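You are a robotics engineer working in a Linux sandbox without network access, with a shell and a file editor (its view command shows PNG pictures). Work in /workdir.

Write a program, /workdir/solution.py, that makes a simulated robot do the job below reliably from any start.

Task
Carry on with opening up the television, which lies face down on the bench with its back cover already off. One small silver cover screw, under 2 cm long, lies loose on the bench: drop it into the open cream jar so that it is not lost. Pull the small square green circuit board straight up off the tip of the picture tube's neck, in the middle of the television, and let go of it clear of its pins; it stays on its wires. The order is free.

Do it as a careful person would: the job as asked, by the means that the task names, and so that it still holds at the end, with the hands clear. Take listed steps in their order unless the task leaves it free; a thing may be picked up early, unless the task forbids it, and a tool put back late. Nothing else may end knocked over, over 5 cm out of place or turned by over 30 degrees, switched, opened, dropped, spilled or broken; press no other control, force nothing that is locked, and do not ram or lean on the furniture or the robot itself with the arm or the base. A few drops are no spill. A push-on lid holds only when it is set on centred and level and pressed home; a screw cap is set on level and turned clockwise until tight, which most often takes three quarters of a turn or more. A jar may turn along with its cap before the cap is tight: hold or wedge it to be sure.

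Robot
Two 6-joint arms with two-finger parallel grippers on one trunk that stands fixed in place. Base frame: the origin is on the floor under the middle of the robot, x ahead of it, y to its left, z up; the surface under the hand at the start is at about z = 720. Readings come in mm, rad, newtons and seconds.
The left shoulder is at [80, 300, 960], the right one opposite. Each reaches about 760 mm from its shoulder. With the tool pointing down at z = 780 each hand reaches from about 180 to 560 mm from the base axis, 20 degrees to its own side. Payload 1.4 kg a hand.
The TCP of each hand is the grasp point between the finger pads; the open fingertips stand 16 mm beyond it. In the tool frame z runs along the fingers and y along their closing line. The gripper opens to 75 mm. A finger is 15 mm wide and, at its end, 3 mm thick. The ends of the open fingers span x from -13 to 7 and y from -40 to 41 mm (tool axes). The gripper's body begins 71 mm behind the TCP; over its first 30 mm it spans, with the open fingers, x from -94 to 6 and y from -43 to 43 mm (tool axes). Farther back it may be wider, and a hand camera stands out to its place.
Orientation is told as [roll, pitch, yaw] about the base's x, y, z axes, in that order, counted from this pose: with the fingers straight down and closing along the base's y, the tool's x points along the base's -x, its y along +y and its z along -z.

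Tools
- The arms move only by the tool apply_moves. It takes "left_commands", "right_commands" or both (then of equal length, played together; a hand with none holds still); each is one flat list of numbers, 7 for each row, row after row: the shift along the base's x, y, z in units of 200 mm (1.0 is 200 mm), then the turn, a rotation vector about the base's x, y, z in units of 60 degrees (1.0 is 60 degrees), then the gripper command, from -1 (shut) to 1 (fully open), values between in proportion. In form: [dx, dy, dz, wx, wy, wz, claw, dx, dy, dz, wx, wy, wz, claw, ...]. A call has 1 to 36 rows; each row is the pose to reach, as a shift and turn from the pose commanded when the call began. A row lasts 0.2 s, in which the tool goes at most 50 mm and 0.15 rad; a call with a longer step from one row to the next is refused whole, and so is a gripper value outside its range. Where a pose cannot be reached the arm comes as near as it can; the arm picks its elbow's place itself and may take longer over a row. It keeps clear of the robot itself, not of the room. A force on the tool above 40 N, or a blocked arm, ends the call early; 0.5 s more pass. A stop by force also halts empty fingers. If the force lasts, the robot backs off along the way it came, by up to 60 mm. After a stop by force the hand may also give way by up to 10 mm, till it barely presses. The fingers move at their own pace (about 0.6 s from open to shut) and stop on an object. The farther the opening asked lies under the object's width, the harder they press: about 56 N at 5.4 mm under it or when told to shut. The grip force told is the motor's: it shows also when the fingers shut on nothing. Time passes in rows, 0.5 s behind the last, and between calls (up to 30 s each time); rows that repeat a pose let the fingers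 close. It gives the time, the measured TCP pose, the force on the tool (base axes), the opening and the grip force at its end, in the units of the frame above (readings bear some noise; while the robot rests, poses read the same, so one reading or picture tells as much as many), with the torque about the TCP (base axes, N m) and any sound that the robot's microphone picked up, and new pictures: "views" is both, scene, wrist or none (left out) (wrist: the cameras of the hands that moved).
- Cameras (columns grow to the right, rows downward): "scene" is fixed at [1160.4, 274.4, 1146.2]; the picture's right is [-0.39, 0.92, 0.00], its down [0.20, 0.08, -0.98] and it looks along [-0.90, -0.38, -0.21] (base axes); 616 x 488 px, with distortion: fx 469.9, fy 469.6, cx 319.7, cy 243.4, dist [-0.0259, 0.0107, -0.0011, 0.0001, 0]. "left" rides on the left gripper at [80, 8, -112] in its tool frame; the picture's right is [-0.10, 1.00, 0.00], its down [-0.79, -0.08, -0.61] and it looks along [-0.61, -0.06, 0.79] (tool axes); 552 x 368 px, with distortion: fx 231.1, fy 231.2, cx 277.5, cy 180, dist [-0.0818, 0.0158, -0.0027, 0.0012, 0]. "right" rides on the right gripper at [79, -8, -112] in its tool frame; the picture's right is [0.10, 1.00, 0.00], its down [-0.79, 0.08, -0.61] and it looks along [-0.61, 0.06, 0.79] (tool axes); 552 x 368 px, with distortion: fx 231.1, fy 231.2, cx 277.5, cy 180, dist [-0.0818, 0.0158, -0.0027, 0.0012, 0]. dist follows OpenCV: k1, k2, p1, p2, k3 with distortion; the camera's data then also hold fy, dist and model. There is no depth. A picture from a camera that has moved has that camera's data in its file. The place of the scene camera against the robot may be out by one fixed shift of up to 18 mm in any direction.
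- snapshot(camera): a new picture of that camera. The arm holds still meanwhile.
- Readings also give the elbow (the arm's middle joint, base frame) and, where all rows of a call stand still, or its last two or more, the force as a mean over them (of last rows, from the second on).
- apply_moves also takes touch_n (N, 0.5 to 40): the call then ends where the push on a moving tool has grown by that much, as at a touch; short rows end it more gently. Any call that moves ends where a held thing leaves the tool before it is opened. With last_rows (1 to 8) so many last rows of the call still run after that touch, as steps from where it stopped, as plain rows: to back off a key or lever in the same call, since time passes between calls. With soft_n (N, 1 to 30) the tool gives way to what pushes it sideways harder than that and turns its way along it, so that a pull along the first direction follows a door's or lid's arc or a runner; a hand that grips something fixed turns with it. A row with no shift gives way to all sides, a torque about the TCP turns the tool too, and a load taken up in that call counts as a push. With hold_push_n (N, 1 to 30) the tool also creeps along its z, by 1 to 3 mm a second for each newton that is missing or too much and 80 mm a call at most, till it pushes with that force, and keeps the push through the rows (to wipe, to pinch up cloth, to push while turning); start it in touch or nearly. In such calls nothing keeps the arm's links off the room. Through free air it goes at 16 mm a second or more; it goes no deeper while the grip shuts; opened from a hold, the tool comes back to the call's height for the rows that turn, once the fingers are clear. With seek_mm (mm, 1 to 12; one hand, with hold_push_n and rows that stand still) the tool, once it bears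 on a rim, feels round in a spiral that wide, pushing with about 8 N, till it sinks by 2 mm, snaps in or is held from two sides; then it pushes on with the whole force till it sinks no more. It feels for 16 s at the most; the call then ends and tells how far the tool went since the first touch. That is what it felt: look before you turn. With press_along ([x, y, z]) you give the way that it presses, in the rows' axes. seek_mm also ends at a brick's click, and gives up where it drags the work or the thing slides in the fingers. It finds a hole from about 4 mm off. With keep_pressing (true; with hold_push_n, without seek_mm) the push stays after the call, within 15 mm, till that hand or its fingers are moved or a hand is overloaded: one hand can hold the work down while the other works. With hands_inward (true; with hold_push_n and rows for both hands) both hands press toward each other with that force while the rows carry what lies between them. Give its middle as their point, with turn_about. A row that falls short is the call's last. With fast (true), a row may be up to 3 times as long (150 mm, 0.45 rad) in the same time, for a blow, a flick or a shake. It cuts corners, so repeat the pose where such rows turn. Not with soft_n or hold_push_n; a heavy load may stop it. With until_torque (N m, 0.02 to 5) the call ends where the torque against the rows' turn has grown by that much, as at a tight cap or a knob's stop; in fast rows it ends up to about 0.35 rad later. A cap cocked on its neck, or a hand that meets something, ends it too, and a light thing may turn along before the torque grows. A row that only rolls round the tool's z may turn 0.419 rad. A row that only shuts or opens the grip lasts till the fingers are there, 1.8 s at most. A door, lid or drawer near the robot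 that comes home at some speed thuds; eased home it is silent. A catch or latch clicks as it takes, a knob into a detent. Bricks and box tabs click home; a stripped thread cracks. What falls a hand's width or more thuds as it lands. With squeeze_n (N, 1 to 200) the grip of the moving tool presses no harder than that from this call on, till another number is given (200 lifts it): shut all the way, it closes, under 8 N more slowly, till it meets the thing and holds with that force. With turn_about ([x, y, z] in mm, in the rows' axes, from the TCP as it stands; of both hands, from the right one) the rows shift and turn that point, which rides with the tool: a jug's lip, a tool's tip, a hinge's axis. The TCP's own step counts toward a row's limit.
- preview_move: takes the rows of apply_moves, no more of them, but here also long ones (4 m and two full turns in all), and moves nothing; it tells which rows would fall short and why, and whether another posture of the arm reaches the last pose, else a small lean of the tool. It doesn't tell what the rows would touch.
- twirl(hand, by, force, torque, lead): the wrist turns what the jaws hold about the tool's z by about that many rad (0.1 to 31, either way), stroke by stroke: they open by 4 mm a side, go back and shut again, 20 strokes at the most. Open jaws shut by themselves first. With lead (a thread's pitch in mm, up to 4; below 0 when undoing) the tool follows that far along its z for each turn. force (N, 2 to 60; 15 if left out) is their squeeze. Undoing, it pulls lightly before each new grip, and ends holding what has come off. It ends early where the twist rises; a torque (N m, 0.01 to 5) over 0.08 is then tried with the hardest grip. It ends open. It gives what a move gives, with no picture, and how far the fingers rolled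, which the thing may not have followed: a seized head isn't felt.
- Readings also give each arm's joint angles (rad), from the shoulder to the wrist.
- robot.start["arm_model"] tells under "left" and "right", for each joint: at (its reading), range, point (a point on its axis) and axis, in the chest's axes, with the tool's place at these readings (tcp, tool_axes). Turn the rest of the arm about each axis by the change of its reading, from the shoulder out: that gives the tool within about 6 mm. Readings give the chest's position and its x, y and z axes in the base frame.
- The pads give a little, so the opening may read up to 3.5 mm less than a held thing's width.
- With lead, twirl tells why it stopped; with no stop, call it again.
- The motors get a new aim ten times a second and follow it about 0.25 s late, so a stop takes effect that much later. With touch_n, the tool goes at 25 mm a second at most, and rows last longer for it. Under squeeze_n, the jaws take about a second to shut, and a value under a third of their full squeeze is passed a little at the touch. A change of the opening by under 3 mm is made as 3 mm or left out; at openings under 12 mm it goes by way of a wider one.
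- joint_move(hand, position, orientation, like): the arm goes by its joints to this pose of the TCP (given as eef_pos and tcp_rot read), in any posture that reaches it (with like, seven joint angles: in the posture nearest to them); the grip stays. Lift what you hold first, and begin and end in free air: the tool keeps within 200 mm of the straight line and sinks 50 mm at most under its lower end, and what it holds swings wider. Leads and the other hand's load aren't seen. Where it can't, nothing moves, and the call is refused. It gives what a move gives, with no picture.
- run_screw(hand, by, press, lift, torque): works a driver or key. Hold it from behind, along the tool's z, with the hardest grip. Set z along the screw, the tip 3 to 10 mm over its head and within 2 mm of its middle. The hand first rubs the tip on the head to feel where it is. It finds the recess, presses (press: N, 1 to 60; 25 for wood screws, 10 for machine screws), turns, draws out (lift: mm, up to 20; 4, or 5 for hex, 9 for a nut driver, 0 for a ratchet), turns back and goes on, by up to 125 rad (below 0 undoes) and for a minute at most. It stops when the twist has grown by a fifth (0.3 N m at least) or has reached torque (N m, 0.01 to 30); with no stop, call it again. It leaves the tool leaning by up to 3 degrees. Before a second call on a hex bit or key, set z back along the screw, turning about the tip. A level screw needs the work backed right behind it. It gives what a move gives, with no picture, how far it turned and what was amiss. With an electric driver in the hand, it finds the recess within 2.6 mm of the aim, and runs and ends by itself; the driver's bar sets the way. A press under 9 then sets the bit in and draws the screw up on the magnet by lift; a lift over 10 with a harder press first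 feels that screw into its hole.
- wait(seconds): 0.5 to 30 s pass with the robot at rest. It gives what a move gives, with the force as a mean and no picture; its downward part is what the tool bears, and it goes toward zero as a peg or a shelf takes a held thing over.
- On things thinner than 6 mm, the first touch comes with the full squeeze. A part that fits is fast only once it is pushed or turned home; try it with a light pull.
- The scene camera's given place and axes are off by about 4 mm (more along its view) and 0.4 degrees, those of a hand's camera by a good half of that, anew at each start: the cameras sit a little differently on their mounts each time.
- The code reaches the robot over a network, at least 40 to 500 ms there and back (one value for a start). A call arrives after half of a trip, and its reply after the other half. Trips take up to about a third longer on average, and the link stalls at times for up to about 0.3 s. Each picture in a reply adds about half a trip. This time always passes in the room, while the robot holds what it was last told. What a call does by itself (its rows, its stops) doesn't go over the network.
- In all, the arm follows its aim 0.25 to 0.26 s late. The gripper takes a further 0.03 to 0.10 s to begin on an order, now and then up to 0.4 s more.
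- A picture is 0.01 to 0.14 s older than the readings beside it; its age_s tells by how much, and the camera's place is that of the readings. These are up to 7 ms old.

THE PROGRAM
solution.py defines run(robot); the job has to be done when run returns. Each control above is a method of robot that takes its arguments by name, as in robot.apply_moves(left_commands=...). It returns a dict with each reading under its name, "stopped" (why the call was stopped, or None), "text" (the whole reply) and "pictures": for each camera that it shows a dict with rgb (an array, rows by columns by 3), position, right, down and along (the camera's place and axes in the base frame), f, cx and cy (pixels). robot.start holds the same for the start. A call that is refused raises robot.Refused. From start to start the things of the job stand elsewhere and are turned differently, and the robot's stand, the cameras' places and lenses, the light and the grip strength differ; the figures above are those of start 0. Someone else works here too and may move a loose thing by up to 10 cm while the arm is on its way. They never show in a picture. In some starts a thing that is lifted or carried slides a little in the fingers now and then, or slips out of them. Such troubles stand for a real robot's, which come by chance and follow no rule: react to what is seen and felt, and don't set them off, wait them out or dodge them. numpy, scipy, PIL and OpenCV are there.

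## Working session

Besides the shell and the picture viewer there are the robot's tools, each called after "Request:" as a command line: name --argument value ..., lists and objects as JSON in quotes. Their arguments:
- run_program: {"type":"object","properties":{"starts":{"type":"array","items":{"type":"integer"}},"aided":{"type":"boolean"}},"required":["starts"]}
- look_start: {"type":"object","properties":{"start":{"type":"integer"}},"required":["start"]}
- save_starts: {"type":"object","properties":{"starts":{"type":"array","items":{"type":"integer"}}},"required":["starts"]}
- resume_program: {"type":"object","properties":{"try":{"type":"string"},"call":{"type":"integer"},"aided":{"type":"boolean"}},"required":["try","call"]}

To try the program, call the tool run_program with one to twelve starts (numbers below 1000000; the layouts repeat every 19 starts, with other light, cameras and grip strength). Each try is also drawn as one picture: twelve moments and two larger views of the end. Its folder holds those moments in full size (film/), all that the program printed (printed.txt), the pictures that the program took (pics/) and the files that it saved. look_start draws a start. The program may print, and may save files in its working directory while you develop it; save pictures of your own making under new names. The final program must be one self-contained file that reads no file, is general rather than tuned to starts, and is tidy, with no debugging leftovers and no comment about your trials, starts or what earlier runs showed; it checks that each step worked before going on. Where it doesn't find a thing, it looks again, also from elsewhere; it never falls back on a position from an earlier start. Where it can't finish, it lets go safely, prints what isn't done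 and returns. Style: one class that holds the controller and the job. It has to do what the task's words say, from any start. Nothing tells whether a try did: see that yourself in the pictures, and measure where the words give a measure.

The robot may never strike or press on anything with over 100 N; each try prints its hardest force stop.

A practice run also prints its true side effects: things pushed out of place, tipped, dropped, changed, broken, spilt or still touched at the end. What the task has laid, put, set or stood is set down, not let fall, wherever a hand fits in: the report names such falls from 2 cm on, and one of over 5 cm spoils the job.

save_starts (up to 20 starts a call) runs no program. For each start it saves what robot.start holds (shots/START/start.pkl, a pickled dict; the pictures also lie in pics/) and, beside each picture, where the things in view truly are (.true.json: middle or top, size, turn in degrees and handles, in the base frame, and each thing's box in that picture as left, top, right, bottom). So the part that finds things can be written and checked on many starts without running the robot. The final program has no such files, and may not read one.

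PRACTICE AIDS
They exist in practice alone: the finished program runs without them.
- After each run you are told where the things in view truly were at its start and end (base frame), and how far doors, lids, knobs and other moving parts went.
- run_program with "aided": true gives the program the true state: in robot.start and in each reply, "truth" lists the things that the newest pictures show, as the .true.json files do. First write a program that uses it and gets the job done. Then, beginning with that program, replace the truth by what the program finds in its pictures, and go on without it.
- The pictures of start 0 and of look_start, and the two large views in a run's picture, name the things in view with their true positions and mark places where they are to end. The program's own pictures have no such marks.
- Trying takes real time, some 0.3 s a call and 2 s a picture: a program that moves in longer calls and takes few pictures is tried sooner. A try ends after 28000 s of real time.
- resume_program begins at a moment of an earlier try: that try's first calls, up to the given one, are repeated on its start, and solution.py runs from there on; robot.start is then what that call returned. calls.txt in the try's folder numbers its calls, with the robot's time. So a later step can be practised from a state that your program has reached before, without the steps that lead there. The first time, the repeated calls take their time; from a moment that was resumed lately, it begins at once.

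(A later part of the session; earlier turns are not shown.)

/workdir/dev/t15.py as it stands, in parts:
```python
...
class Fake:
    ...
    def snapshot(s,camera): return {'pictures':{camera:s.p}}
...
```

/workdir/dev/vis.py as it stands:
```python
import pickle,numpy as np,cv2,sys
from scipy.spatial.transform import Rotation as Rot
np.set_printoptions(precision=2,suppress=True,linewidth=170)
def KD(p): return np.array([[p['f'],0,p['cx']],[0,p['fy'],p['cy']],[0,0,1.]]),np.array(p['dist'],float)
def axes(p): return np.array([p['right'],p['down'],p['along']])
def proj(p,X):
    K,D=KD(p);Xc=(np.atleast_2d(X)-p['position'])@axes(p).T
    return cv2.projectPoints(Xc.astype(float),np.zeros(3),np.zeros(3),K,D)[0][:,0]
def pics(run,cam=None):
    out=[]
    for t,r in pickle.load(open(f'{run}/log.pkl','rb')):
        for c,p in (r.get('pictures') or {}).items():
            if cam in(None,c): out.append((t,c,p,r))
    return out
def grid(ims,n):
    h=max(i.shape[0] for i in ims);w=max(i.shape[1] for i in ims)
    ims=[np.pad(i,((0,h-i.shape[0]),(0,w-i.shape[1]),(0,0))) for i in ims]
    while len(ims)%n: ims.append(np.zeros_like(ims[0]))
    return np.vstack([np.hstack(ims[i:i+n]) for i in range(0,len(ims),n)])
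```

```bash
cd /workdir; cat -n solution.py | sed -n 420,830p
```

```text
   420	    def hover_over_board(self, board, offset):
   421	        self.move(self.right, board.last_seen + yawed(board.heading) @ offset, self.board_frame(board))
   422	
   423	    def remove_board(self):
   424	        if not self.holds_board():
   425	            board = self.find_board()
   426	            if board is None:
   427	                return
   428	            self.take_board(board)
   429	        self.pull_board()
   430	        self.lay_board_aside()
   431	        if self.find_board() is not None:
   432	            raise RuntimeError("the board is still on the neck")
   433	
   434	    def find_board(self):
   435	        """The board on the tube's neck; None if the neck has been found before and now shows bare from two sides."""
   436	        if self.seat is not None:
   437	            for offset in ([-50, 25, 90], [-30, -20, 85]):
   438	                self.hover_over_board(self.seat, offset)
   439	                board = self.sight_board(self.seat)
   440	                if board is not None:
   441	                    return board
   442	            return None
   443	        self.leave_television()
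   444	        for lookout in LOOKOUTS["right"]:
   445	            self.go_to_lookout(self.right, lookout)
   446	            board = self.sight_board()
   447	            if board is not None:
   448	                return board
   449	        raise RuntimeError("the board is not to be seen")
   450	
   451	    def take_board(self, board):
   452	        """Come down over the board, looking on the way, and grip it by its side edges."""
   453	        arm, sightings = self.right, 0
   454	        for offset in ([-50, 25, 90], [-30, -20, 75], [-10, 0, 55]):
   455	            self.hover_over_board(board, offset)
   456	            seen = self.sight_board(board)
   457	            board, sightings = seen or board, sightings + (seen is not None)
   458	        if sightings < 2:
   459	            raise RuntimeError("the board doesn't show clearly from near")
   460	        if not self.board_pulled:
   461	            self.seat = board
   462	        self.hover_over_board(board, [0, 0, 32])
   463	        if self.lower(arm, np.zeros(3), board.last_seen - 4 * UP, 9.0) > 6:
   464	            raise RuntimeError("the fingers don't get down beside the board")
   465	        self.grip(arm, 0)
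   466	        self.check_board_held()
   467	
   468	    def holds_board(self):
   469	        return self.right.opening == 0 and BOARD_SIZE.min() - 8 < self.gap(self.right) < BOARD_SIZE.max() + 7
   470	
   471	    def check_board_held(self):
   472	        if not self.holds_board():
   473	            raise RuntimeError("the board is not in the fingers")
   474	
   475	    def pull_board(self):
   476	        """Pull straight up, a little harder at a time, till the hand comes up with the board."""
   477	        arm, top, step, steps = self.right, self.seat.position[2], 8.0, 16
   478	        for _ in range(steps):
   479	            if self.board_pulled or self.pose(arm)[0][2] > top + 15:
   480	                break
   481	            self.shift(arm, step * UP, pace=3.0)
   482	            self.check_board_held()
   483	        else:
   484	            self.shift(arm, -steps * step * UP, pace=10.0)
   485	            raise RuntimeError("the board doesn't come off")
   486	        self.board_pulled = True
   487	        self.rise(arm, top + 46, pace=10.0)
   488	
   489	    def lay_board_aside(self):
   490	        """Set the board on the back of the tube beside the neck, within the length of its wires."""
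   491	        arm, heading = self.right, self.seat.heading
   492	        spot = self.seat.position + yawed(heading) @ [10, 125, 0]
   493	        for position in (spot + 42 * UP, spot - 65 * UP):
   494	            self.check_board_held()
   495	            self.move(arm, position, self.leaning(arm, position, heading, 36), pace=18.0)
   496	        self.check_board_held()
   497	        self.lower(arm, np.zeros(3), spot - 140 * UP, 5.0)
   498	        self.grip(arm, FULL_GAP)
   499	        self.rise(arm, spot[2] - 40)
   500	        self.move(arm, spot + 50 * UP, self.leaning(arm, spot + 50 * UP, heading, 36))
   501	
   502	    # The jar
   503	
   504	    @staticmethod
   505	    def bright_ring(view, height):
   506	        """The place at this height where a bright ring of the mouth's size best surrounds a darker inside."""
   507	        xs, ys = np.arange(150, 780, 2.0), np.arange(-200, 600, 2.0)
   508	        grid = np.stack(np.meshgrid(xs, ys, [height], indexing="ij"), -1).reshape(-1, 3)
   509	        pixels = project(view, grid).reshape(len(xs), len(ys), 2).astype(np.float32)
   510	        light = np.log(cv2.GaussianBlur(view.grey, (0, 0), 0.7) + 15).astype(np.float32)
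   511	        plan = cv2.remap(light, pixels, None, cv2.INTER_LINEAR, borderValue=np.nan)
   512	        shown, plan = np.isfinite(plan), np.nan_to_num(plan, nan=4)
   513	        rim = np.where(shown, cv2.dilate(plan, np.ones((3, 3))), 0)
   514	        inside = np.where(shown, cv2.GaussianBlur(plan, (0, 0), 1), 9)
   515	        spokes = np.array([[np.cos(a), np.sin(a)] for a in np.arange(24) * np.pi / 12])
   516	
   517	        def at(image, offset):
   518	            return np.roll(image, tuple(np.round(-offset / 2).astype(int)), (0, 1))
   519	
   520	        score = np.max([np.mean([np.clip(at(rim, spoke * radius) - at(inside, spoke * radius * 0.73) - 0.1, -0.3, 0.4)
   521	                                 for spoke in spokes], axis=0) for radius in (26, 28, 30, 32, 34)], axis=0)
   522	        return grid[score.argmax()], score.max()
   523	
   524	    def fit_mouth(self, view):
   525	        """The rim of the jar's mouth as it shows in this view, or None."""
   526	        middle, score = self.bright_ring(view, self.left.bench + JAR_HEIGHT)
   527	        if score < 0.3:
   528	            return None
   529	        angles = np.arange(48) * np.pi / 24
   530	        spokes = np.c_[np.cos(angles), np.sin(angles), 0 * angles]
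   531	
   532	        def frame(p):
   533	            return rotation(np.radians([p[3], p[4], 0]))
   534	
   535	        def outline(p):
   536	            ring = spokes @ frame(p).T
   537	            pixels, inward = seen_edges(view, middle + p[:3] + MOUTH_RADIUS * ring, np.cross(UP, ring), middle + p[:3])
   538	            return pixels, -inward
   539	
   540	        scale = view.lens[0, 0] / np.linalg.norm(middle - view.origin)
   541	        p, share = fit_outline(np.log(cv2.GaussianBlur(view.grey, (0, 0), 0.7) + 15), outline,
   542	                               np.array([50, 50, 50, 8, 8.0]), np.maximum(2, scale * np.array([7, 4, 2.5])), 0.08)
   543	        if share < 0.45 or abs(p[2]) > 35:
   544	            return None
   545	        return SimpleNamespace(position=middle + p[:3], frame=frame(p), up=frame(p)[:, 2], height=(JAR_HEIGHT, 1.5),
   546	                               doubt=0.015, share=share)
   547	
   548	    def sight_jar(self, view):
   549	        """Update the jar from this view; tells whether its mouth showed clearly."""
   550	        mouth = self.fit_mouth(view)
   551	        if mouth is None or mouth.share < 0.8:
   552	            return False
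   553	        self.jar = self.record(self.left, self.jar, view, mouth)
   554	        return True
   555	
   556	    def find_jar(self):
   557	        for lookout in LOOKOUTS["left"]:
   558	            self.go_to_lookout(self.left, lookout)
   559	            if self.sight_jar(self.look(self.left)):
   560	                return
   561	        raise RuntimeError("the jar is not to be seen")
   562	
   563	    def hover_over_jar(self, height):
   564	        arm = self.left
   565	        position = self.jar.last_seen + height * UP
   566	        frame = self.leaning(arm, position, heading_of(self.outward(arm, position)), LEAST_PITCH)
   567	        self.move(arm, position - frame @ PINCH, frame, pace=22.0)
   568	
   569	    def look_into_jar(self, place):
   570	        """A view from right above this place, or None if the camera doesn't get there."""
   571	        arm = self.left
   572	        for swing in (0, 30, 60, -30, 85, -60):
   573	            heading = heading_of(self.outward(arm, place)) + swing
   574	            frame = hand_frame(heading, -10)
   575	            tcp = place + yawed(heading) @ [-4, 0, 172] - frame @ arm.nominal_eye
   576	            if self.inverse(arm, tcp, frame) is not None:
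   577	                self.move(arm, tcp, frame)
   578	                return self.look(arm)
   579	        return None
   580	
   581	    @staticmethod
   582	    def floor_detail(view, mouth):
   583	        """How far the plainest detail on the jar's floor stands out from the grain; bands along the rim don't count."""
   584	        across = np.stack(np.mgrid[-36:36:0.7, -36:36:0.7], -1)
   585	        radius = np.linalg.norm(across, axis=-1)
   586	        inside = (across * np.minimum(1, (MOUTH_RADIUS - 2) / radius[..., None])).reshape(-1, 2)
   587	        image = np.sqrt(cv2.GaussianBlur(view.grey, (0, 0), 0.8) + 5)
   588	
   589	        def floor(turn):
   590	            pixels = project(view, mouth.position + inside @ (mouth.frame @ yawed(turn))[:, :2].T)
   591	            return map_coordinates(image, pixels.T[::-1], order=1).reshape(radius.shape)
   592	
   593	        detail = np.abs(floor(0) - median_filter(floor(0), 13))
   594	        along_rim = np.abs(floor(0) - np.median([floor(turn) for turn in range(-20, 21, 5)], axis=0))
   595	        detail = np.sqrt(cv2.GaussianBlur(np.where(radius > 18, np.minimum(detail, along_rim), detail) ** 2, (0, 0), 2))
   596	        return detail[radius < MOUTH_RADIUS - 7].max() / (np.median(detail[radius < 18]) + 1e-3)
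   597	
   598	    def screw_in_jar(self):
   599	        """Whether something small shows on the jar's plain floor."""
   600	        place = self.jar.last_seen
   601	        for _ in range(2):
   602	            view = self.look_into_jar(place)
   603	            mouth = view and self.fit_mouth(view)
   604	            if mouth is None:
   605	                return False
   606	            if self.floor_detail(view, mouth) > 4.5:
   607	                return True
   608	            place = np.r_[mouth.position[:2], place[2]]
   609	        return False
   610	
   611	    # The screw
   612	
   613	    @staticmethod
   614	    def shade(view, scale):
   615	        """The ground behind things as small as the screw at scale pixels a mm, and the log brightness against it."""
   616	        ground = cv2.medianBlur(view.grey.astype(np.uint8), 2 * int(10 * scale) + 5)
   617	        return ground, np.log(view.grey + 12) - np.log(ground + 12.0)
   618	
   619	    def dark_specks(self, view, distance, least_ground=0):
   620	        """Rays to the small dark things that would be screw-sized at this distance, with how plainly each shows."""
   621	        scale = view.lens[0, 0] / distance
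   622	        ground, shade = self.shade(view, scale)
   623	        shade = cv2.GaussianBlur(shade, (0, 0), 0.7)
   624	        dark = -cv2.GaussianBlur(shade, (0, 0), 1.5 * scale)
   625	        peaks = (dark > 0.07) & (dark == cv2.dilate(dark, np.ones((int(20 * scale) + 1,) * 2)))
   626	        angles, radii = np.meshgrid(np.arange(24) * np.pi / 12, np.array([17, 20, 23]) * scale)
   627	        specks = []
   628	        for row, column in np.argwhere(peaks & (ground >= least_ground)):
   629	            ring = [row + radii * np.sin(angles), column + radii * np.cos(angles)]
   630	            clutter = np.abs(map_coordinates(shade, ring, order=1, mode="nearest")).mean()
   631	            specks.append((min(dark[row, column], 0.5) / (clutter + 0.02), rays(view, (column, row))[0]))
   632	        return specks
   633	
   634	    def fit_screw(self, view, place):
   635	        """Fit the picture of a screw, standing or lying, to what shows at this place; None if it isn't like one."""
   636	        distance, ray = np.linalg.norm(place - view.origin), unit(place - view.origin)
   637	        scale, middle = view.lens[0, 0] / distance, project(view, place)[0]
   638	        rows, columns = np.nonzero(np.hypot(*(np.indices(view.grey.shape).T - middle[::-1]).T) < 28 * scale + 3)
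   639	        shade = self.shade(view, scale)[1][rows, columns]
   640	        downward = unit(ray * ray[2] - UP)
   641	        plane = np.array([downward, np.cross(ray, downward)])
   642	        directions = rays(view, np.c_[columns, rows])
   643	        flat = directions / (directions @ ray)[:, None] @ plane.T * distance
   644	        centre = np.zeros(2)
   645	        for _ in range(3):
   646	            weights = np.maximum(np.abs(shade) - 0.1, 0) * (np.linalg.norm(flat - centre, axis=1) < 11) + 1e-9
   647	            centre = np.average(flat, axis=0, weights=weights)
   648	        longest = np.radians(heading_of(np.linalg.eigh(np.cov(flat.T, aweights=weights))[1][:, 1]))
   649	        window = np.linalg.norm(flat - centre, axis=1) < 12.5 + 2 / scale
   650	        flat, shade = flat[window], shade[window]
   651	
   652	        def parts(p):
   653	            """Shank, head, their glints and the ground, for a middle, turn, foreshortening, size and blur."""
   654	            turn, sine, size, blur = p[2:]
   655	            along, across = ((flat - p[:2]) @ rotation(UP * turn)[:2, :2] / size).T
   656	            along = along + SCREW_LENGTH / 2 * sine
   657	            over_head, depth = along - 1.8 * sine, np.hypot(HEAD_RADIUS * np.sqrt(1 - sine ** 2), 1.9 * sine)
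   658	            level = np.hypot(over_head / depth, across / HEAD_RADIUS) + 1e-6
   659	            to_head = (level - 1) * level / (np.hypot(over_head / depth ** 2, across / HEAD_RADIUS ** 2) + 1e-6)
   660	            to_axis = np.hypot(along - np.clip(along, 2 * sine, (SCREW_LENGTH - SHANK_RADIUS) * sine), across)
   661	            head, shank = 0.5 - 0.5 * erf(np.array([to_head, to_axis - SHANK_RADIUS]) * scale / blur / 1.41)
   662	            shank = shank * (1 - head)
   663	            return np.c_[shank, shank * across, shank * np.exp(-across ** 2), head, head * over_head, head * across,
   664	                         head * np.exp(-2 * level ** 2), np.exp(-(to_axis / 7) ** 2), np.ones(len(flat)), flat]
   665	
   666	        def misfit(p):
   667	            basis = parts(p)
   668	            return np.r_[shade - basis @ np.linalg.lstsq(basis, shade, rcond=None)[0], 2 * (p[4] - 1)]
   669	
   670	        shortest = 0.9 * min(abs(ray[2]), abs(downward[2]))
   671	        bounds = [*(centre - 5), -9, shortest, 0.6, 0.4], [*(centre + 5), 9, 0.99, 1.5, 3]
   672	        fit = min((least_squares(misfit, [*centre, turn, 0.8, 1, 1], bounds=bounds, max_nfev=20, ftol=1e-4,
   673	                                 x_scale=[1, 1, 0.1, 0.1, 0.1, 0.3]) for turn in longest + np.arange(4) * np.pi / 2),
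   674	                  key=lambda fit: fit.cost)
   675	        basis = parts(fit.x)
   676	        drawn = basis[:, :7] @ np.linalg.lstsq(basis, shade, rcond=None)[0][:7]
   677	        energy = np.sum(drawn ** 2) + 1e-9
   678	        area = np.abs(drawn).sum() ** 2 / energy / len(flat) * np.pi * (12.5 + 2 / scale) ** 2
   679	        if not (38 < area < 145 and drawn.min() < -0.33 and fit.x[4] < 1.2):
   680	            return None
   681	        shown = np.array([np.cos(fit.x[2]), np.sin(fit.x[2])]) @ plane
   682	        return SimpleNamespace(position=place + fit.x[:2] @ plane, up=None, height=(5.5, 3.0), doubt=0.3,
   683	                               heading=heading_of(shown - ray * shown[2] / ray[2]), match=1 - 2 * fit.cost / energy,
   684	                               upright=np.cos(fit.x[2]) > np.cos(np.radians(11)))
   685	
   686	    def best_screws(self, view, specks):
   687	        """The fits that look like the screw among the plainest of these (clarity, place) specks, the best first."""
   688	        screws = []
   689	        for clarity, place in sorted(specks, key=lambda speck: -speck[0])[:5]:
   690	            screw = self.fit_screw(view, place)
   691	            if screw is not None and clarity * screw.match > 1.5:
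   692	                screw.score = clarity * screw.match
   693	                screws.append(screw)
   694	        return sorted(screws, key=lambda screw: -screw.score)
   695	
   696	    def behind_jar(self, view, place):
   697	        sight = np.linspace(0, JAR_HEIGHT, 30)[:, None] * (view.origin - place) / (view.origin - place)[2] + place
   698	        return self.jar is not None and np.linalg.norm((sight - self.jar.position)[:, :2], axis=1).min() < JAR_RADIUS - 4
   699	
   700	    def screws_on_bench(self, view):
   701	        specks, least_ground = [], 0.5 * np.percentile(view.grey, 85)
   702	        for nearest, farthest in ((120, 190), (190, 280), (280, 400), (400, 580)):
   703	            for clarity, ray in self.dark_specks(view, np.sqrt(nearest * farthest), least_ground):
   704	                distance = (self.left.bench + 6 - view.origin[2]) / min(ray[2], -1e-3)
   705	                place = view.origin + ray * distance
   706	                if (nearest <= distance < farthest and np.linalg.norm((place - self.left.pivots[0])[:2]) < 760
   707	                        and not self.behind_jar(view, place)):
   708	                    specks.append((clarity, place))
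   709	        return self.best_screws(view, specks)
   710	
   711	    def screw_near(self, view, place, within):
   712	        """The best fit near the line of sight to a place, or None."""
   713	        distance = np.linalg.norm(place - view.origin)
   714	        specks = [(clarity, view.origin + ray * distance) for clarity, ray in self.dark_specks(view, distance)]
   715	        found = self.best_screws(view, [speck for speck in specks if np.linalg.norm(speck[1] - place) < within])
   716	        return found[0] if found else None
   717	
   718	    def clearance(self, position, frame):
   719	        """How far the hand at this pose keeps from the jar and from the television's case."""
   720	        balls, radii = position + HAND_BALLS[:, :3] @ frame.T, HAND_BALLS[:, 3]
   721	        beside = np.linalg.norm((balls - self.jar.position)[:, :2], axis=1) - JAR_RADIUS
   722	        distances = np.hypot(np.maximum(beside, 0), np.maximum(balls[:, 2] - self.jar.position[2], 0))
   723	        if self.seat is not None:
   724	            beyond = np.abs((balls - self.seat.position) @ yawed(self.seat.heading))[:, :2] - TV_HALF_SIZE
   725	            beyond = np.c_[beyond, balls[:, 2] - BENCH_Z - TV_CASE_HEIGHT]
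   726	            distances = np.minimum(distances, np.linalg.norm(np.maximum(beyond, 0), axis=1))
   727	        return np.min(distances - radii)
   728	
   729	    def plan_pickup(self, place, lie=None):
   730	        """Heading and tool axes that reach the screw well clear of its neighbours and along its lie, or None."""
   731	        arm = self.left
   732	        outward = self.outward(arm, place)
   733	        plans = []
   734	        for swing in range(-80, 81, 5):
   735	            for pitch in range(LEAST_PITCH, 49, 4):
   736	                heading = heading_of(outward) + swing
   737	                frame = hand_frame(heading, pitch)
   738	                tcp = np.r_[place[:2], arm.bench + PINCH_HEIGHT] - frame @ PINCH
   739	                askew = 0 if lie is None else abs((heading - lie + 90) % 180 - 90)
   740	                room = self.clearance(tcp, frame)
   741	                cost = 0.6 * pitch + 0.05 * abs(swing) + 0.3 * askew - min(room, 35)
   742	                if room > 4:
   743	                    plans.append((cost, heading, frame, tcp))
   744	        for _, heading, frame, tcp in sorted(plans, key=lambda plan: plan[0]):
   745	            if all(self.inverse(arm, tcp + 15 * outward + rise * UP, frame) is not None for rise in (0, 80)):
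   746	                return heading, frame
   747	        return None
   748	
   749	    def find_screw(self):
   750	        """Look over the bench and check from near what could be the screw, the doubtful last. None if it isn't there."""
   751	        arm, suspects, checked = self.left, [], []
   752	        arm.things, self.jar = [], None
   753	        for count, lookout in enumerate(LOOKOUTS["left"], 1):
   754	            arm.opening = FULL_GAP
   755	            self.go_to_lookout(arm, lookout)
   756	            view = self.look(arm)
   757	            self.sight_jar(view)
   758	            suspects = sorted(suspects + self.screws_on_bench(view), key=lambda fit: -fit.score)
   759	            if count < 2 or self.jar is None:
   760	                continue
   761	            for suspect in suspects[:6]:
   762	                if ((suspect.score > 8 or count == len(LOOKOUTS["left"]))
   763	                        and all(np.linalg.norm(suspect.position - place) > 25 for place in checked)):
   764	                    checked.append(suspect.position)
   765	                    screw = self.inspect(suspect.position)
   766	                    if screw is not None:
   767	                        return screw
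   768	        if self.jar is None:
   769	            raise RuntimeError("the jar is not to be seen")
   770	        return None
   771	
   772	    def inspect(self, place):
   773	        """The screw as seen from two sides at this place, or None. It stands if it shows upright from both."""
   774	        arm, plan, screw, fits = self.left, self.plan_pickup(place), None, []
   775	        if plan is None:
   776	            return None
   777	        heading, frame = plan
   778	        arm.opening = NARROW_GAP
   779	        for offset in ([-45, 35, 120], [-35, -35, 105]):
   780	            position = place + yawed(heading) @ offset
   781	            while self.clearance(position, frame) < 15:
   782	                position += 10 * UP
   783	            self.move(arm, position, frame)
   784	            view = self.look(arm)
   785	            fits.append(self.screw_near(view, place, 45))
   786	            if fits[-1] is None:
   787	                return None
   788	            screw = self.record(arm, screw, view, fits[-1])
   789	            place = screw.last_seen
   790	        standing = all(fit.upright for fit in fits)
   791	        screw.height = STANDING_MIDDLE if standing else LYING_MIDDLE, 1.5
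   792	        screw.lie = None if standing else max(fits, key=lambda fit: fit.match).heading
   793	        return screw
   794	
   795	    def pick_screw(self, screw):
   796	        """Come down over the screw, looking on the way, and pinch it with the fingertips on the bench."""
   797	        arm, plan, seen = self.left, self.plan_pickup(screw.position, screw.lie), None
   798	        if plan is None:
   799	            raise RuntimeError("there is no clear way to the screw")
   800	        heading, frame = plan
   801	        self.move(arm, screw.last_seen + yawed(heading) @ [-20, 0, 105], frame)
   802	        for height in (70, 36):
   803	            self.move(arm, screw.last_seen + height * UP - frame @ PINCH, frame, pace=15.0)
   804	            view = self.look(arm)
   805	            found = self.screw_near(view, screw.last_seen, 15)
   806	            if found is not None:
   807	                seen = self.record(arm, screw, view, found)
   808	        if seen is not screw:
   809	            raise RuntimeError("the screw is no longer where it was")
   810	        self.settle_on_screw(screw)
   811	        self.pickup = self.pose(arm)
   812	        self.grip(arm, 0)
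   813	        self.check_screw_held()
   814	        self.rise(arm, arm.bench + JAR_HEIGHT + 55, pace=15.0)
   815	        self.check_screw_held()
   816	
   817	    def settle_on_screw(self, screw):
   818	        """Rest the fingertips on the bench astride the screw.
   819	
   820	        The touch tells the bench's height, and so how far along the last line of sight the screw is.
   821	        If the fingertips are off that place, they are set down again.
   822	        """
   823	        arm, goal, sight, error = self.left, screw.last_seen, screw.last_seen - screw.seen_from, None
   824	        for _ in range(3):
   825	            if error is not None:
   826	                self.shift(arm, [*error, 24], pace=8.0)
   827	            if self.lower(arm, PINCH, goal + 4 * UP, 6.0) > 8:
   828	                raise RuntimeError("the fingers don't get down to the screw")
   829	            self.shift(arm, np.zeros(3), rests=8, hold_push_n=1.5, press_along=[0, 0, -1])
   830	            tcp, tool = self.pose(arm)
```

View /workdir/runs/019_start109/pics/104_left.png

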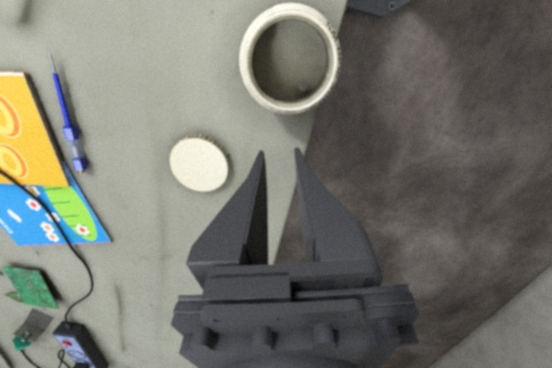

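View /workdir/runs/019_start109/pics/098_left.png

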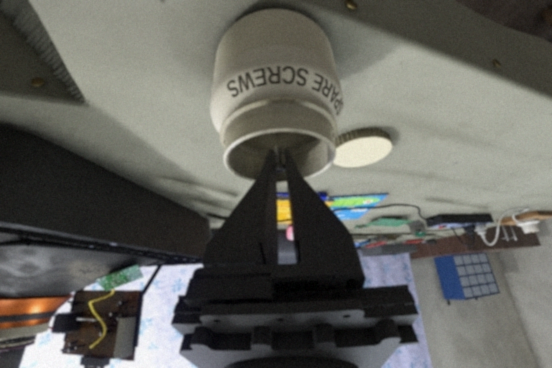

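```bash
cd /workdir; cat -n solution.py | sed -n 830,930p; python3 -c "
import cv2,numpy as np
ims=[]
for n in ('104','106'):
    im=cv2.imread(f'runs/019_start109/pics/{n}_left.png')
    c=im[0:150,210:360]
    c=cv2.resize(c,None,fx=5,fy=5,interpolation=cv2.INTER_CUBIC)
    c=(255*(c/255.)**0.6).astype(np.uint8)
    ims.append(c)
cv2.imwrite('/tmp/j109.png',np.hstack(ims))
"
```

```text
   830	            tcp, tool = self.pose(arm)
   831	            pinch = tcp + tool @ PINCH
   832	            goal = goal + sight / sight[2] * (pinch[2] - PINCH_HEIGHT + screw.height[0] - goal[2])
   833	            error = (goal - pinch)[:2]
   834	            if np.linalg.norm(error) < (5 if screw.lie is None else 3):
   835	                return
   836	
   837	    def holds_screw(self):
   838	        return self.left.opening == 0 and 1.0 < self.gap(self.left) < SCREW_LENGTH + 3
   839	
   840	    def check_screw_held(self):
   841	        if not self.holds_screw():
   842	            raise RuntimeError("the screw is not in the fingers")
   843	
   844	    def drop_screw(self):
   845	        """Let the screw go with the fingertips just inside the jar's mouth."""
   846	        arm = self.left
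   847	        for _ in range(6):
   848	            self.hover_over_jar(45)
   849	            self.check_screw_held()
   850	            aimed = self.jar.last_seen
   851	            if not self.sight_jar(self.look(arm)):
   852	                self.find_jar()
   853	            elif np.linalg.norm(self.jar.last_seen - aimed) < 12:
   854	                break
   855	        else:
   856	            raise RuntimeError("the hand doesn't get over the jar")
   857	        if self.lower(arm, PINCH, self.jar.last_seen - 6 * UP, 14.0) > 6:
   858	            raise RuntimeError("the fingers don't get into the jar")
   859	        mouth, (tcp, tool) = self.fit_mouth(self.look(arm)), self.pose(arm)
   860	        if mouth is None or np.linalg.norm((mouth.position - tcp - tool @ PINCH)[:2]) > MOUTH_RADIUS - 9:
   861	            raise RuntimeError("the jar's mouth doesn't show round the fingertips")
   862	        self.check_screw_held()
   863	        self.grip(arm, self.gap(arm) + 12)
   864	        self.rise(arm, self.jar.position[2] + 55)
   865	
   866	    def put_screw_back(self):
   867	        tcp, tool = self.pickup
   868	        self.move(self.left, np.r_[tcp[:2], self.pose(self.left)[0][2]], tool)
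   869	        self.lower(self.left, np.zeros(3), tcp, 8.0)
   870	        self.grip(self.left, NARROW_GAP)
   871	        self.rise(self.left, self.left.bench + JAR_HEIGHT + 55)
   872	
   873	    def stow_screw(self):
   874	        if not self.holds_screw():
   875	            screw = self.find_screw()
   876	            if screw is None and self.pickup is not None and self.screw_in_jar():
   877	                return
   878	            if screw is None:
   879	                raise RuntimeError("the screw is not to be seen")
   880	            self.pick_screw(screw)
   881	        self.drop_screw()
   882	        if not self.screw_in_jar():
   883	            if self.find_screw() is not None:
   884	                raise RuntimeError("the screw has missed the jar")
   885	            print("The screw was let go inside the jar's mouth and isn't on the bench, but doesn't show in the jar.")
   886	
   887	
   888	def run(robot):
   889	    TelevisionJob(robot).run()
```

View /tmp/j109.png

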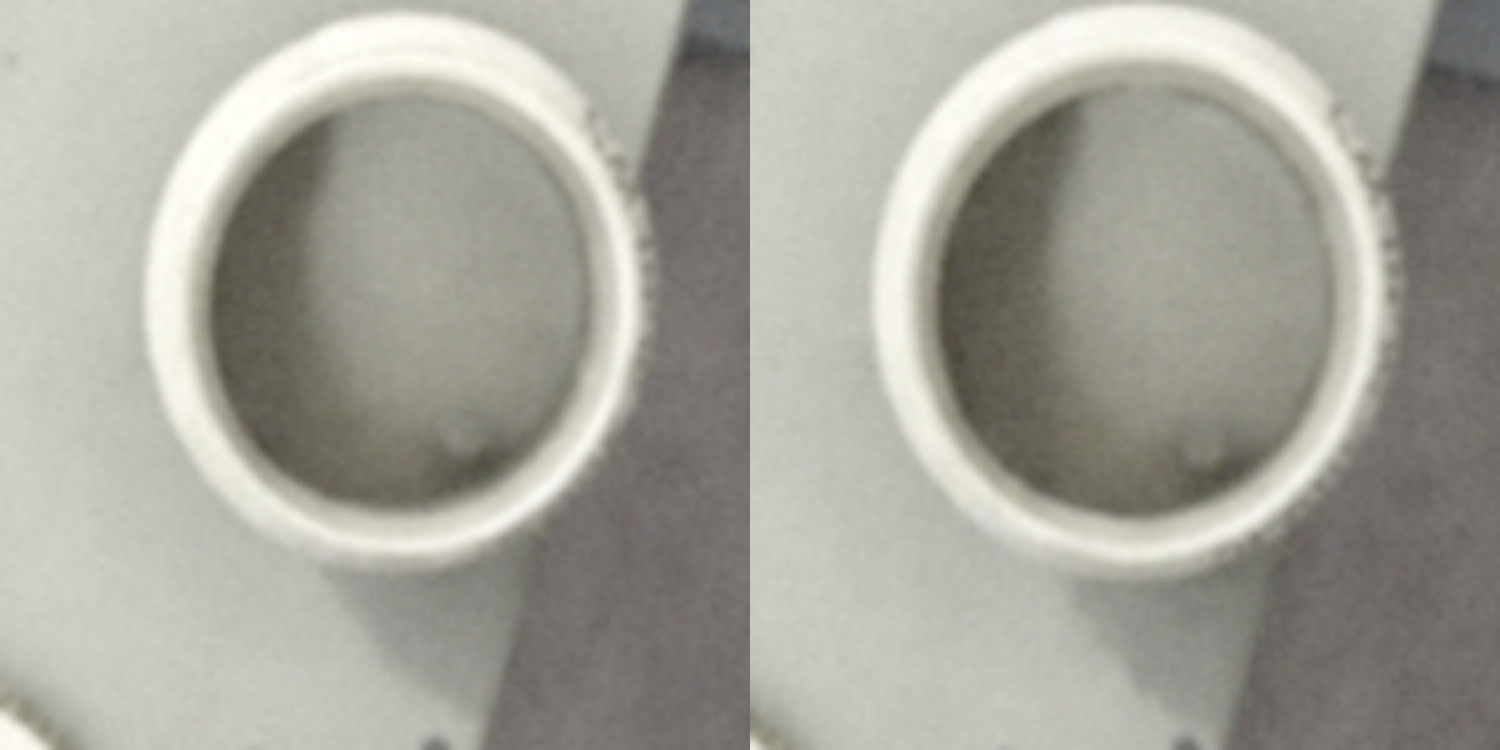

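```bash
cd /workdir; cmp solution.py dev/job.py && echo same; cat > solution.py <<'E'
def run(robot):
    r = robot.snapshot(camera="left")
    for t in r.get("truth", []):
        print(t)
E
```

```text
same
```

Request:
resume_program --try "019_start109" --call 86 --aided true

```text
start 109: the program ran to its end; ended at 127 s after 1 calls; force stops 0; side effects: none; picture: runs/020_start109/film.png
truly, at the start (base frame, mm): cover screw middle [580.0, 14.0, 728.0], turned -45.0 degrees; screw jar top [450.0, 141.0, 724.0], turned -134.0 degrees; tube neck board middle [507.0, -376.0, 987.0], turned -104.0 degrees; cross-head screwdriver middle [229.0, -284.0, 733.0], turned 69.0 degrees; cream plastic jar middle [450.0, 141.0, 761.0], turned -134.0 degrees; tube television middle [526.0, -381.0, 878.0], turned -104.0 degrees; jar lid middle [601.0, 177.0, 727.0], turned -135.0 degrees; amber lighter middle [139.0, -472.0, 725.0], turned 71.0 degrees; neck board wires middle [586.0, -405.0, 979.0]; glue tube middle [186.0, -616.0, 734.0], turned -70.0 degrees; glue tube cap middle [130.0, -637.0, 745.0], turned -70.0 degrees; long circuit board middle [139.0, -639.0, 731.0], turned 168.0 degrees; blue mains tester middle [700.0, 42.0, 727.0], turned -132.0 degrees; insulating tape roll middle [303.0, -705.0, 729.0], turned -135.0 degrees; terminal circuit board middle [17.0, -583.0, 731.0], turned -41.0 degrees; hot-melt glue stick middle [116.0, -658.0, 725.0], turned 108.0 degrees
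truly, at the end (base frame, mm): cover screw middle [451.0, 170.0, 732.0], turned 142.0 degrees; screw jar top [450.0, 141.0, 724.0], turned -134.0 degrees; tube neck board middle [585.0, -243.0, 853.0], turned -142.0 degrees; cream plastic jar middle [450.0, 141.0, 761.0], turned -134.0 degrees; jar lid middle [601.0, 177.0, 727.0], turned -135.0 degrees; blue mains tester middle [700.0, 42.0, 727.0], turned -132.0 degrees; neck board wires middle [611.0, -342.0, 933.0]; tube television middle [526.0, -381.0, 878.0], turned -104.0 degrees; yellow notebook cover middle [818.0, -14.0, 728.0], turned to -0.0 degrees (shut 0.0, open 180.0); yellow notebook middle [817.0, -16.0, 725.0], turned -125.0 degrees; blue notebook cover middle [878.0, 93.0, 725.0], turned to -0.0 degrees (shut 0.0, open 180.0); blue notebook middle [878.0, 91.0, 722.0], turned -117.0 degrees; cross-head screwdriver middle [229.0, -284.0, 733.0], turned 69.0 degrees
truly, parts that move: blue notebook cover turns from 0 (shut) to 180 (open) degrees: -0 at the start, -0 to -0 on the way, -0 at the end; yellow notebook cover turns from 0 (shut) to 180 (open) degrees: -0 at the start, -0 to -0 on the way, -0 at the end
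{'name': 'cover screw', 'centre': [451.0, 170.0, 732.0], 'size': [8.0, 8.0, 17.0], 'yaw': 142.0, 'tilt': 180, 'foot_top_z': [724.0, 741.0]}
{'name': 'screw jar', 'top': [450.0, 141.0, 724.0], 'size': [58.0, 58.0], 'yaw': -134.0}
{'name': 'tube neck board', 'centre': [585.0, -243.0, 853.0], 'size': [64.0, 60.0, 15.0], 'yaw': -142.0, 'tilt': 29, 'foot_top_z': [826.0, 881.0]}
{'name': 'cream plastic jar', 'centre': [450.0, 141.0, 761.0], 'size': [84.0, 84.0, 83.0], 'yaw': -134.0, 'tilt': 0, 'foot_top_z': [720.0, 803.0]}
{'name': 'jar lid', 'centre': [601.0, 177.0, 727.0], 'size': [72.0, 71.0, 15.0], 'yaw': -135.0, 'tilt': 0, 'foot_top_z': [720.0, 735.0]}
{'name': 'blue mains tester', 'centre': [700.0, 42.0, 727.0], 'size': [142.0, 16.0, 15.0], 'yaw': -132.0, 'tilt': 41, 'foot_top_z': [716.0, 738.0]}
{'name': 'neck board wires', 'centre': [611.0, -342.0, 933.0], 'corners': [[649.0, -402.0, 992.0], [592.0, -272.0, 876.0], [592.0, -272.0, 876.0], [640.0, -401.0, 992.0]], 'top_z': 992.0}
{'name': 'tube television', 'centre': [526.0, -381.0, 878.0], 'size': [486.0, 460.0, 316.0], 'yaw': -104.0, 'tilt': 0, 'foot_top_z': [720.0, 1036.0]}
{'name': 'yellow notebook cover', 'centre': [818.0, -14.0, 728.0], 'handles': [[780.0, -69.0, 726.0]], 'moves': 'turns', 'axis': [-0.82, 0.57, 0.01], 'pivot': [859.0, 44.0, 731.0], 'now': -0.0, 'shut_open': [0.0, 180.0]}
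{'name': 'yellow notebook', 'centre': [817.0, -16.0, 725.0], 'size': [145.0, 190.0, 4.0], 'yaw': -125.0, 'tilt': 2, 'foot_top_z': [720.0, 731.0]}
{'name': 'blue notebook cover', 'centre': [878.0, 93.0, 725.0], 'handles': [[848.0, 34.0, 725.0]], 'moves': 'turns', 'axis': [-0.89, 0.45, 0.0], 'pivot': [910.0, 156.0, 725.0], 'now': -0.0, 'shut_open': [0.0, 180.0]}
{'name': 'blue notebook', 'centre': [878.0, 91.0, 722.0], 'size': [145.0, 190.0, 4.0], 'yaw': -117.0, 'tilt': 0, 'foot_top_z': [720.0, 724.0]}
{'name': 'cross-head screwdriver', 'centre': [229.0, -284.0, 733.0], 'size': [261.0, 29.0, 29.0], 'yaw': 69.0, 'tilt': 1, 'foot_top_z': [715.0, 750.0]}
```

```bash
cd /workdir; cp dev/job.py solution.py; wc -l solution.py
```

```text
889 solution.py
```

```bash
cd /workdir/dev; ls; cat t9.py | head -80; ls ../runs
```

```text
__pycache__
a.png
b.png
base.py
bfit.py
cand.pkl
crop.py
est.py
exp.py
exp_h.py
fing.py
fing2.py
harness.py
jfit.py
job.py
job_v1.py
job_v2.py
job_v3.py
kin.py
m.py
m0.png
m1.png
m2.png
mont.py
obs.pkl
sfit.py
summ.py
t1.py
t10.py
t11.py
t12.py
t13.py
t14.py
t15.py
t16.py
t2.py
t3.py
t4.py
t5.py
t6.py
t7.py
t8.py
t9.py
vis.py
from vis import pics,grid,proj
import numpy as np,cv2,glob,sys
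from job import *
from scipy.ndimage import gaussian_filter as gf
class Fake:
    Refused=KeyError
    def snapshot(s,camera): return {'pictures':{camera:s.p}}
ims=[]
for run in sorted(glob.glob('../runs/009_*')+glob.glob('../runs/010_*')):
    A=pics(run);F=Fake();F.start=A[0][3];J=TelevisionJob(F)
    for t,c,p,r in A:
        if c!='left' or t not in('look_into_jar','find_screw','drop_screw'): continue
        F.p=p;J.readings.update(r);view=J.look(J.left)
        if t!='look_into_jar': J.sight_jar(view);continue
        middle,score=J.bright_ring(view,J.jar.position[2])
        angles = np.arange(48) * np.pi / 24
        spokes = np.c_[np.cos(angles), np.sin(angles), 0 * angles]
        def tilt(p): return rotation(np.radians([p[3], p[4], 0]))
        def outline(p):
            ring = spokes @ tilt(p).T
            pixels, inward = seen_edges(view, middle + p[:3] + MOUTH_RADIUS * ring, np.cross(UP, ring), middle + p[:3])
            return pixels, -inward
        scale = view.lens[0, 0] / np.linalg.norm(middle - view.origin)
        pp, share = fit_outline(np.log(cv2.GaussianBlur(view.grey, (0, 0), 0.7) + 15), outline, np.array([50, 50, 50, 8, 8.0]), np.maximum(2, scale * np.array([7, 4, 2.5])), 0.08)
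        mid=middle+pp[:3]
        across = np.stack(np.mgrid[-36:36:0.7, -36:36:0.7, 0:1], -1)[:,:,0]
        radius = np.linalg.norm(across, axis=-1)
        image=np.sqrt(cv2.GaussianBlur(view.grey,(0,0),0.8)+5)
        def sample(turn):
            pts=mid+(across*np.minimum(1,(MOUTH_RADIUS-2)/radius[...,None])).reshape(-1,3)@(tilt(pp)@yawed(turn)).T
            return map_coordinates(image,project(view,pts).T[::-1],order=1).reshape(radius.shape)
        floor=sample(0)
        r1=np.abs(floor-median_filter(floor,13));r2=np.abs(floor-np.median([sample(t) for t in range(-20,21,5)],0))
        out=[]
        for E in (r1,np.where(radius>18,np.minimum(r1,r2),r1)):
            E=np.sqrt(cv2.GaussianBlur(E**2,(0,0),2.))
            for R in (22,24,26): out.append(E[radius<R].max()/np.median(E[radius<18]))
        floor=np.pad(floor,((8,9),(8,9)));E=np.pad(E,((8,9),(8,9)))/6;radius=np.pad(radius,((8,9),(8,9)),constant_values=99)
        T={x['name']:x for x in r.get('truth',[])}
        s=T.get('cover screw');j=T.get('cream plastic jar')
        lab='in' if not r.get('truth') else ('in' if s and j and np.linalg.norm(np.subtract(s['centre'],j['centre'])[:2])<40 else 'out')
        print(run[-11:],lab,'%.2f'%share,(mid-view.origin).round(),np.round(out,1),'%.4f %.4f'%(E[radius<24].max(),np.median(E[radius<24])))
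        im=np.hstack([np.clip(floor*18,0,255),np.clip(E*6000,0,255)]).astype(np.uint8);im=cv2.cvtColor(im,cv2.COLOR_GRAY2BGR);cv2.circle(im,(60+120,60),int(24/.7),(0,0,255));cv2.circle(im,(60,60),int(29.2/.7),(0,0,255));ims.append(im)
cv2.imwrite('b.png',grid(ims,6))
002_start1
003_start0
004_start1
004_start12
004_start14
004_start15
004_start17
004_start2
004_start4
004_start5
004_start7
004_start9
005_start0
006_start0
007_start15
007_start4
008_start0
008_start4
009_start21
009_start22
009_start26
009_start30
009_start33
009_start34
009_start36
009_start39
010_start41
010_start45
010_start50
010_start55
011_start60
011_start61
011_start62
011_start63
012_start64
012_start66
012_start69
012_start72
013_start66
013_start69
014_start64
014_start66
014_start69
015_start64
016_start64
017_start64
017_start72
017_start73
018_start74
018_start75
018_start76
019_start100
019_start101
019_start102
019_start103
019_start104
019_start105
019_start106
019_start107
019_start108
019_start109
020_start109
```

```bash
cd /workdir/dev; cat > t17.py <<'E'
import glob,json,cv2,numpy as np,os
ims=[]
for run in sorted(glob.glob('../runs/019_*')):
    fs=sorted(glob.glob(run+'/pics/*_left.json'))
    for f in fs:
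        j=json.load(open(f))
        if j['along'][2]<-0.85 and j['position'][2]>950 and int(os.path.basename(f)[:3])>85:
            im=cv2.imread(f[:-5]+'.png')
            c=im[0:160,200:360]
            c=cv2.resize(c,None,fx=2.2,fy=2.2,interpolation=cv2.INTER_CUBIC)
            c=(255*(c/255.)**0.7).astype(np.uint8)
            cv2.putText(c,run[-3:]+' '+os.path.basename(f)[:3],(5,20),0,0.6,(0,0,255),2)
            ims.append(c)
while len(ims)%4: ims.append(ims[0]*0)
cv2.imwrite('a.png',np.vstack([np.hstack(ims[i:i+4]) for i in range(0,len(ims),4)]))
print(len(ims)); print(j)
E
python3 t17.py
```

```text
12
{'position': [143.3, -66.9, 875.8], 'right': [0.3347, 0.9315, 0.142], 'down': [0.1119, -0.1889, 0.9756], 'along': [0.9356, -0.3107, -0.1674], 'f': 231.1, 'cx': 277.5, 'cy': 180.0, 'fy': 231.2, 'dist': [-0.0818, 0.0158, -0.0027, 0.0012, 0], 'model': 'radial', 'age_s': 0.094}
```

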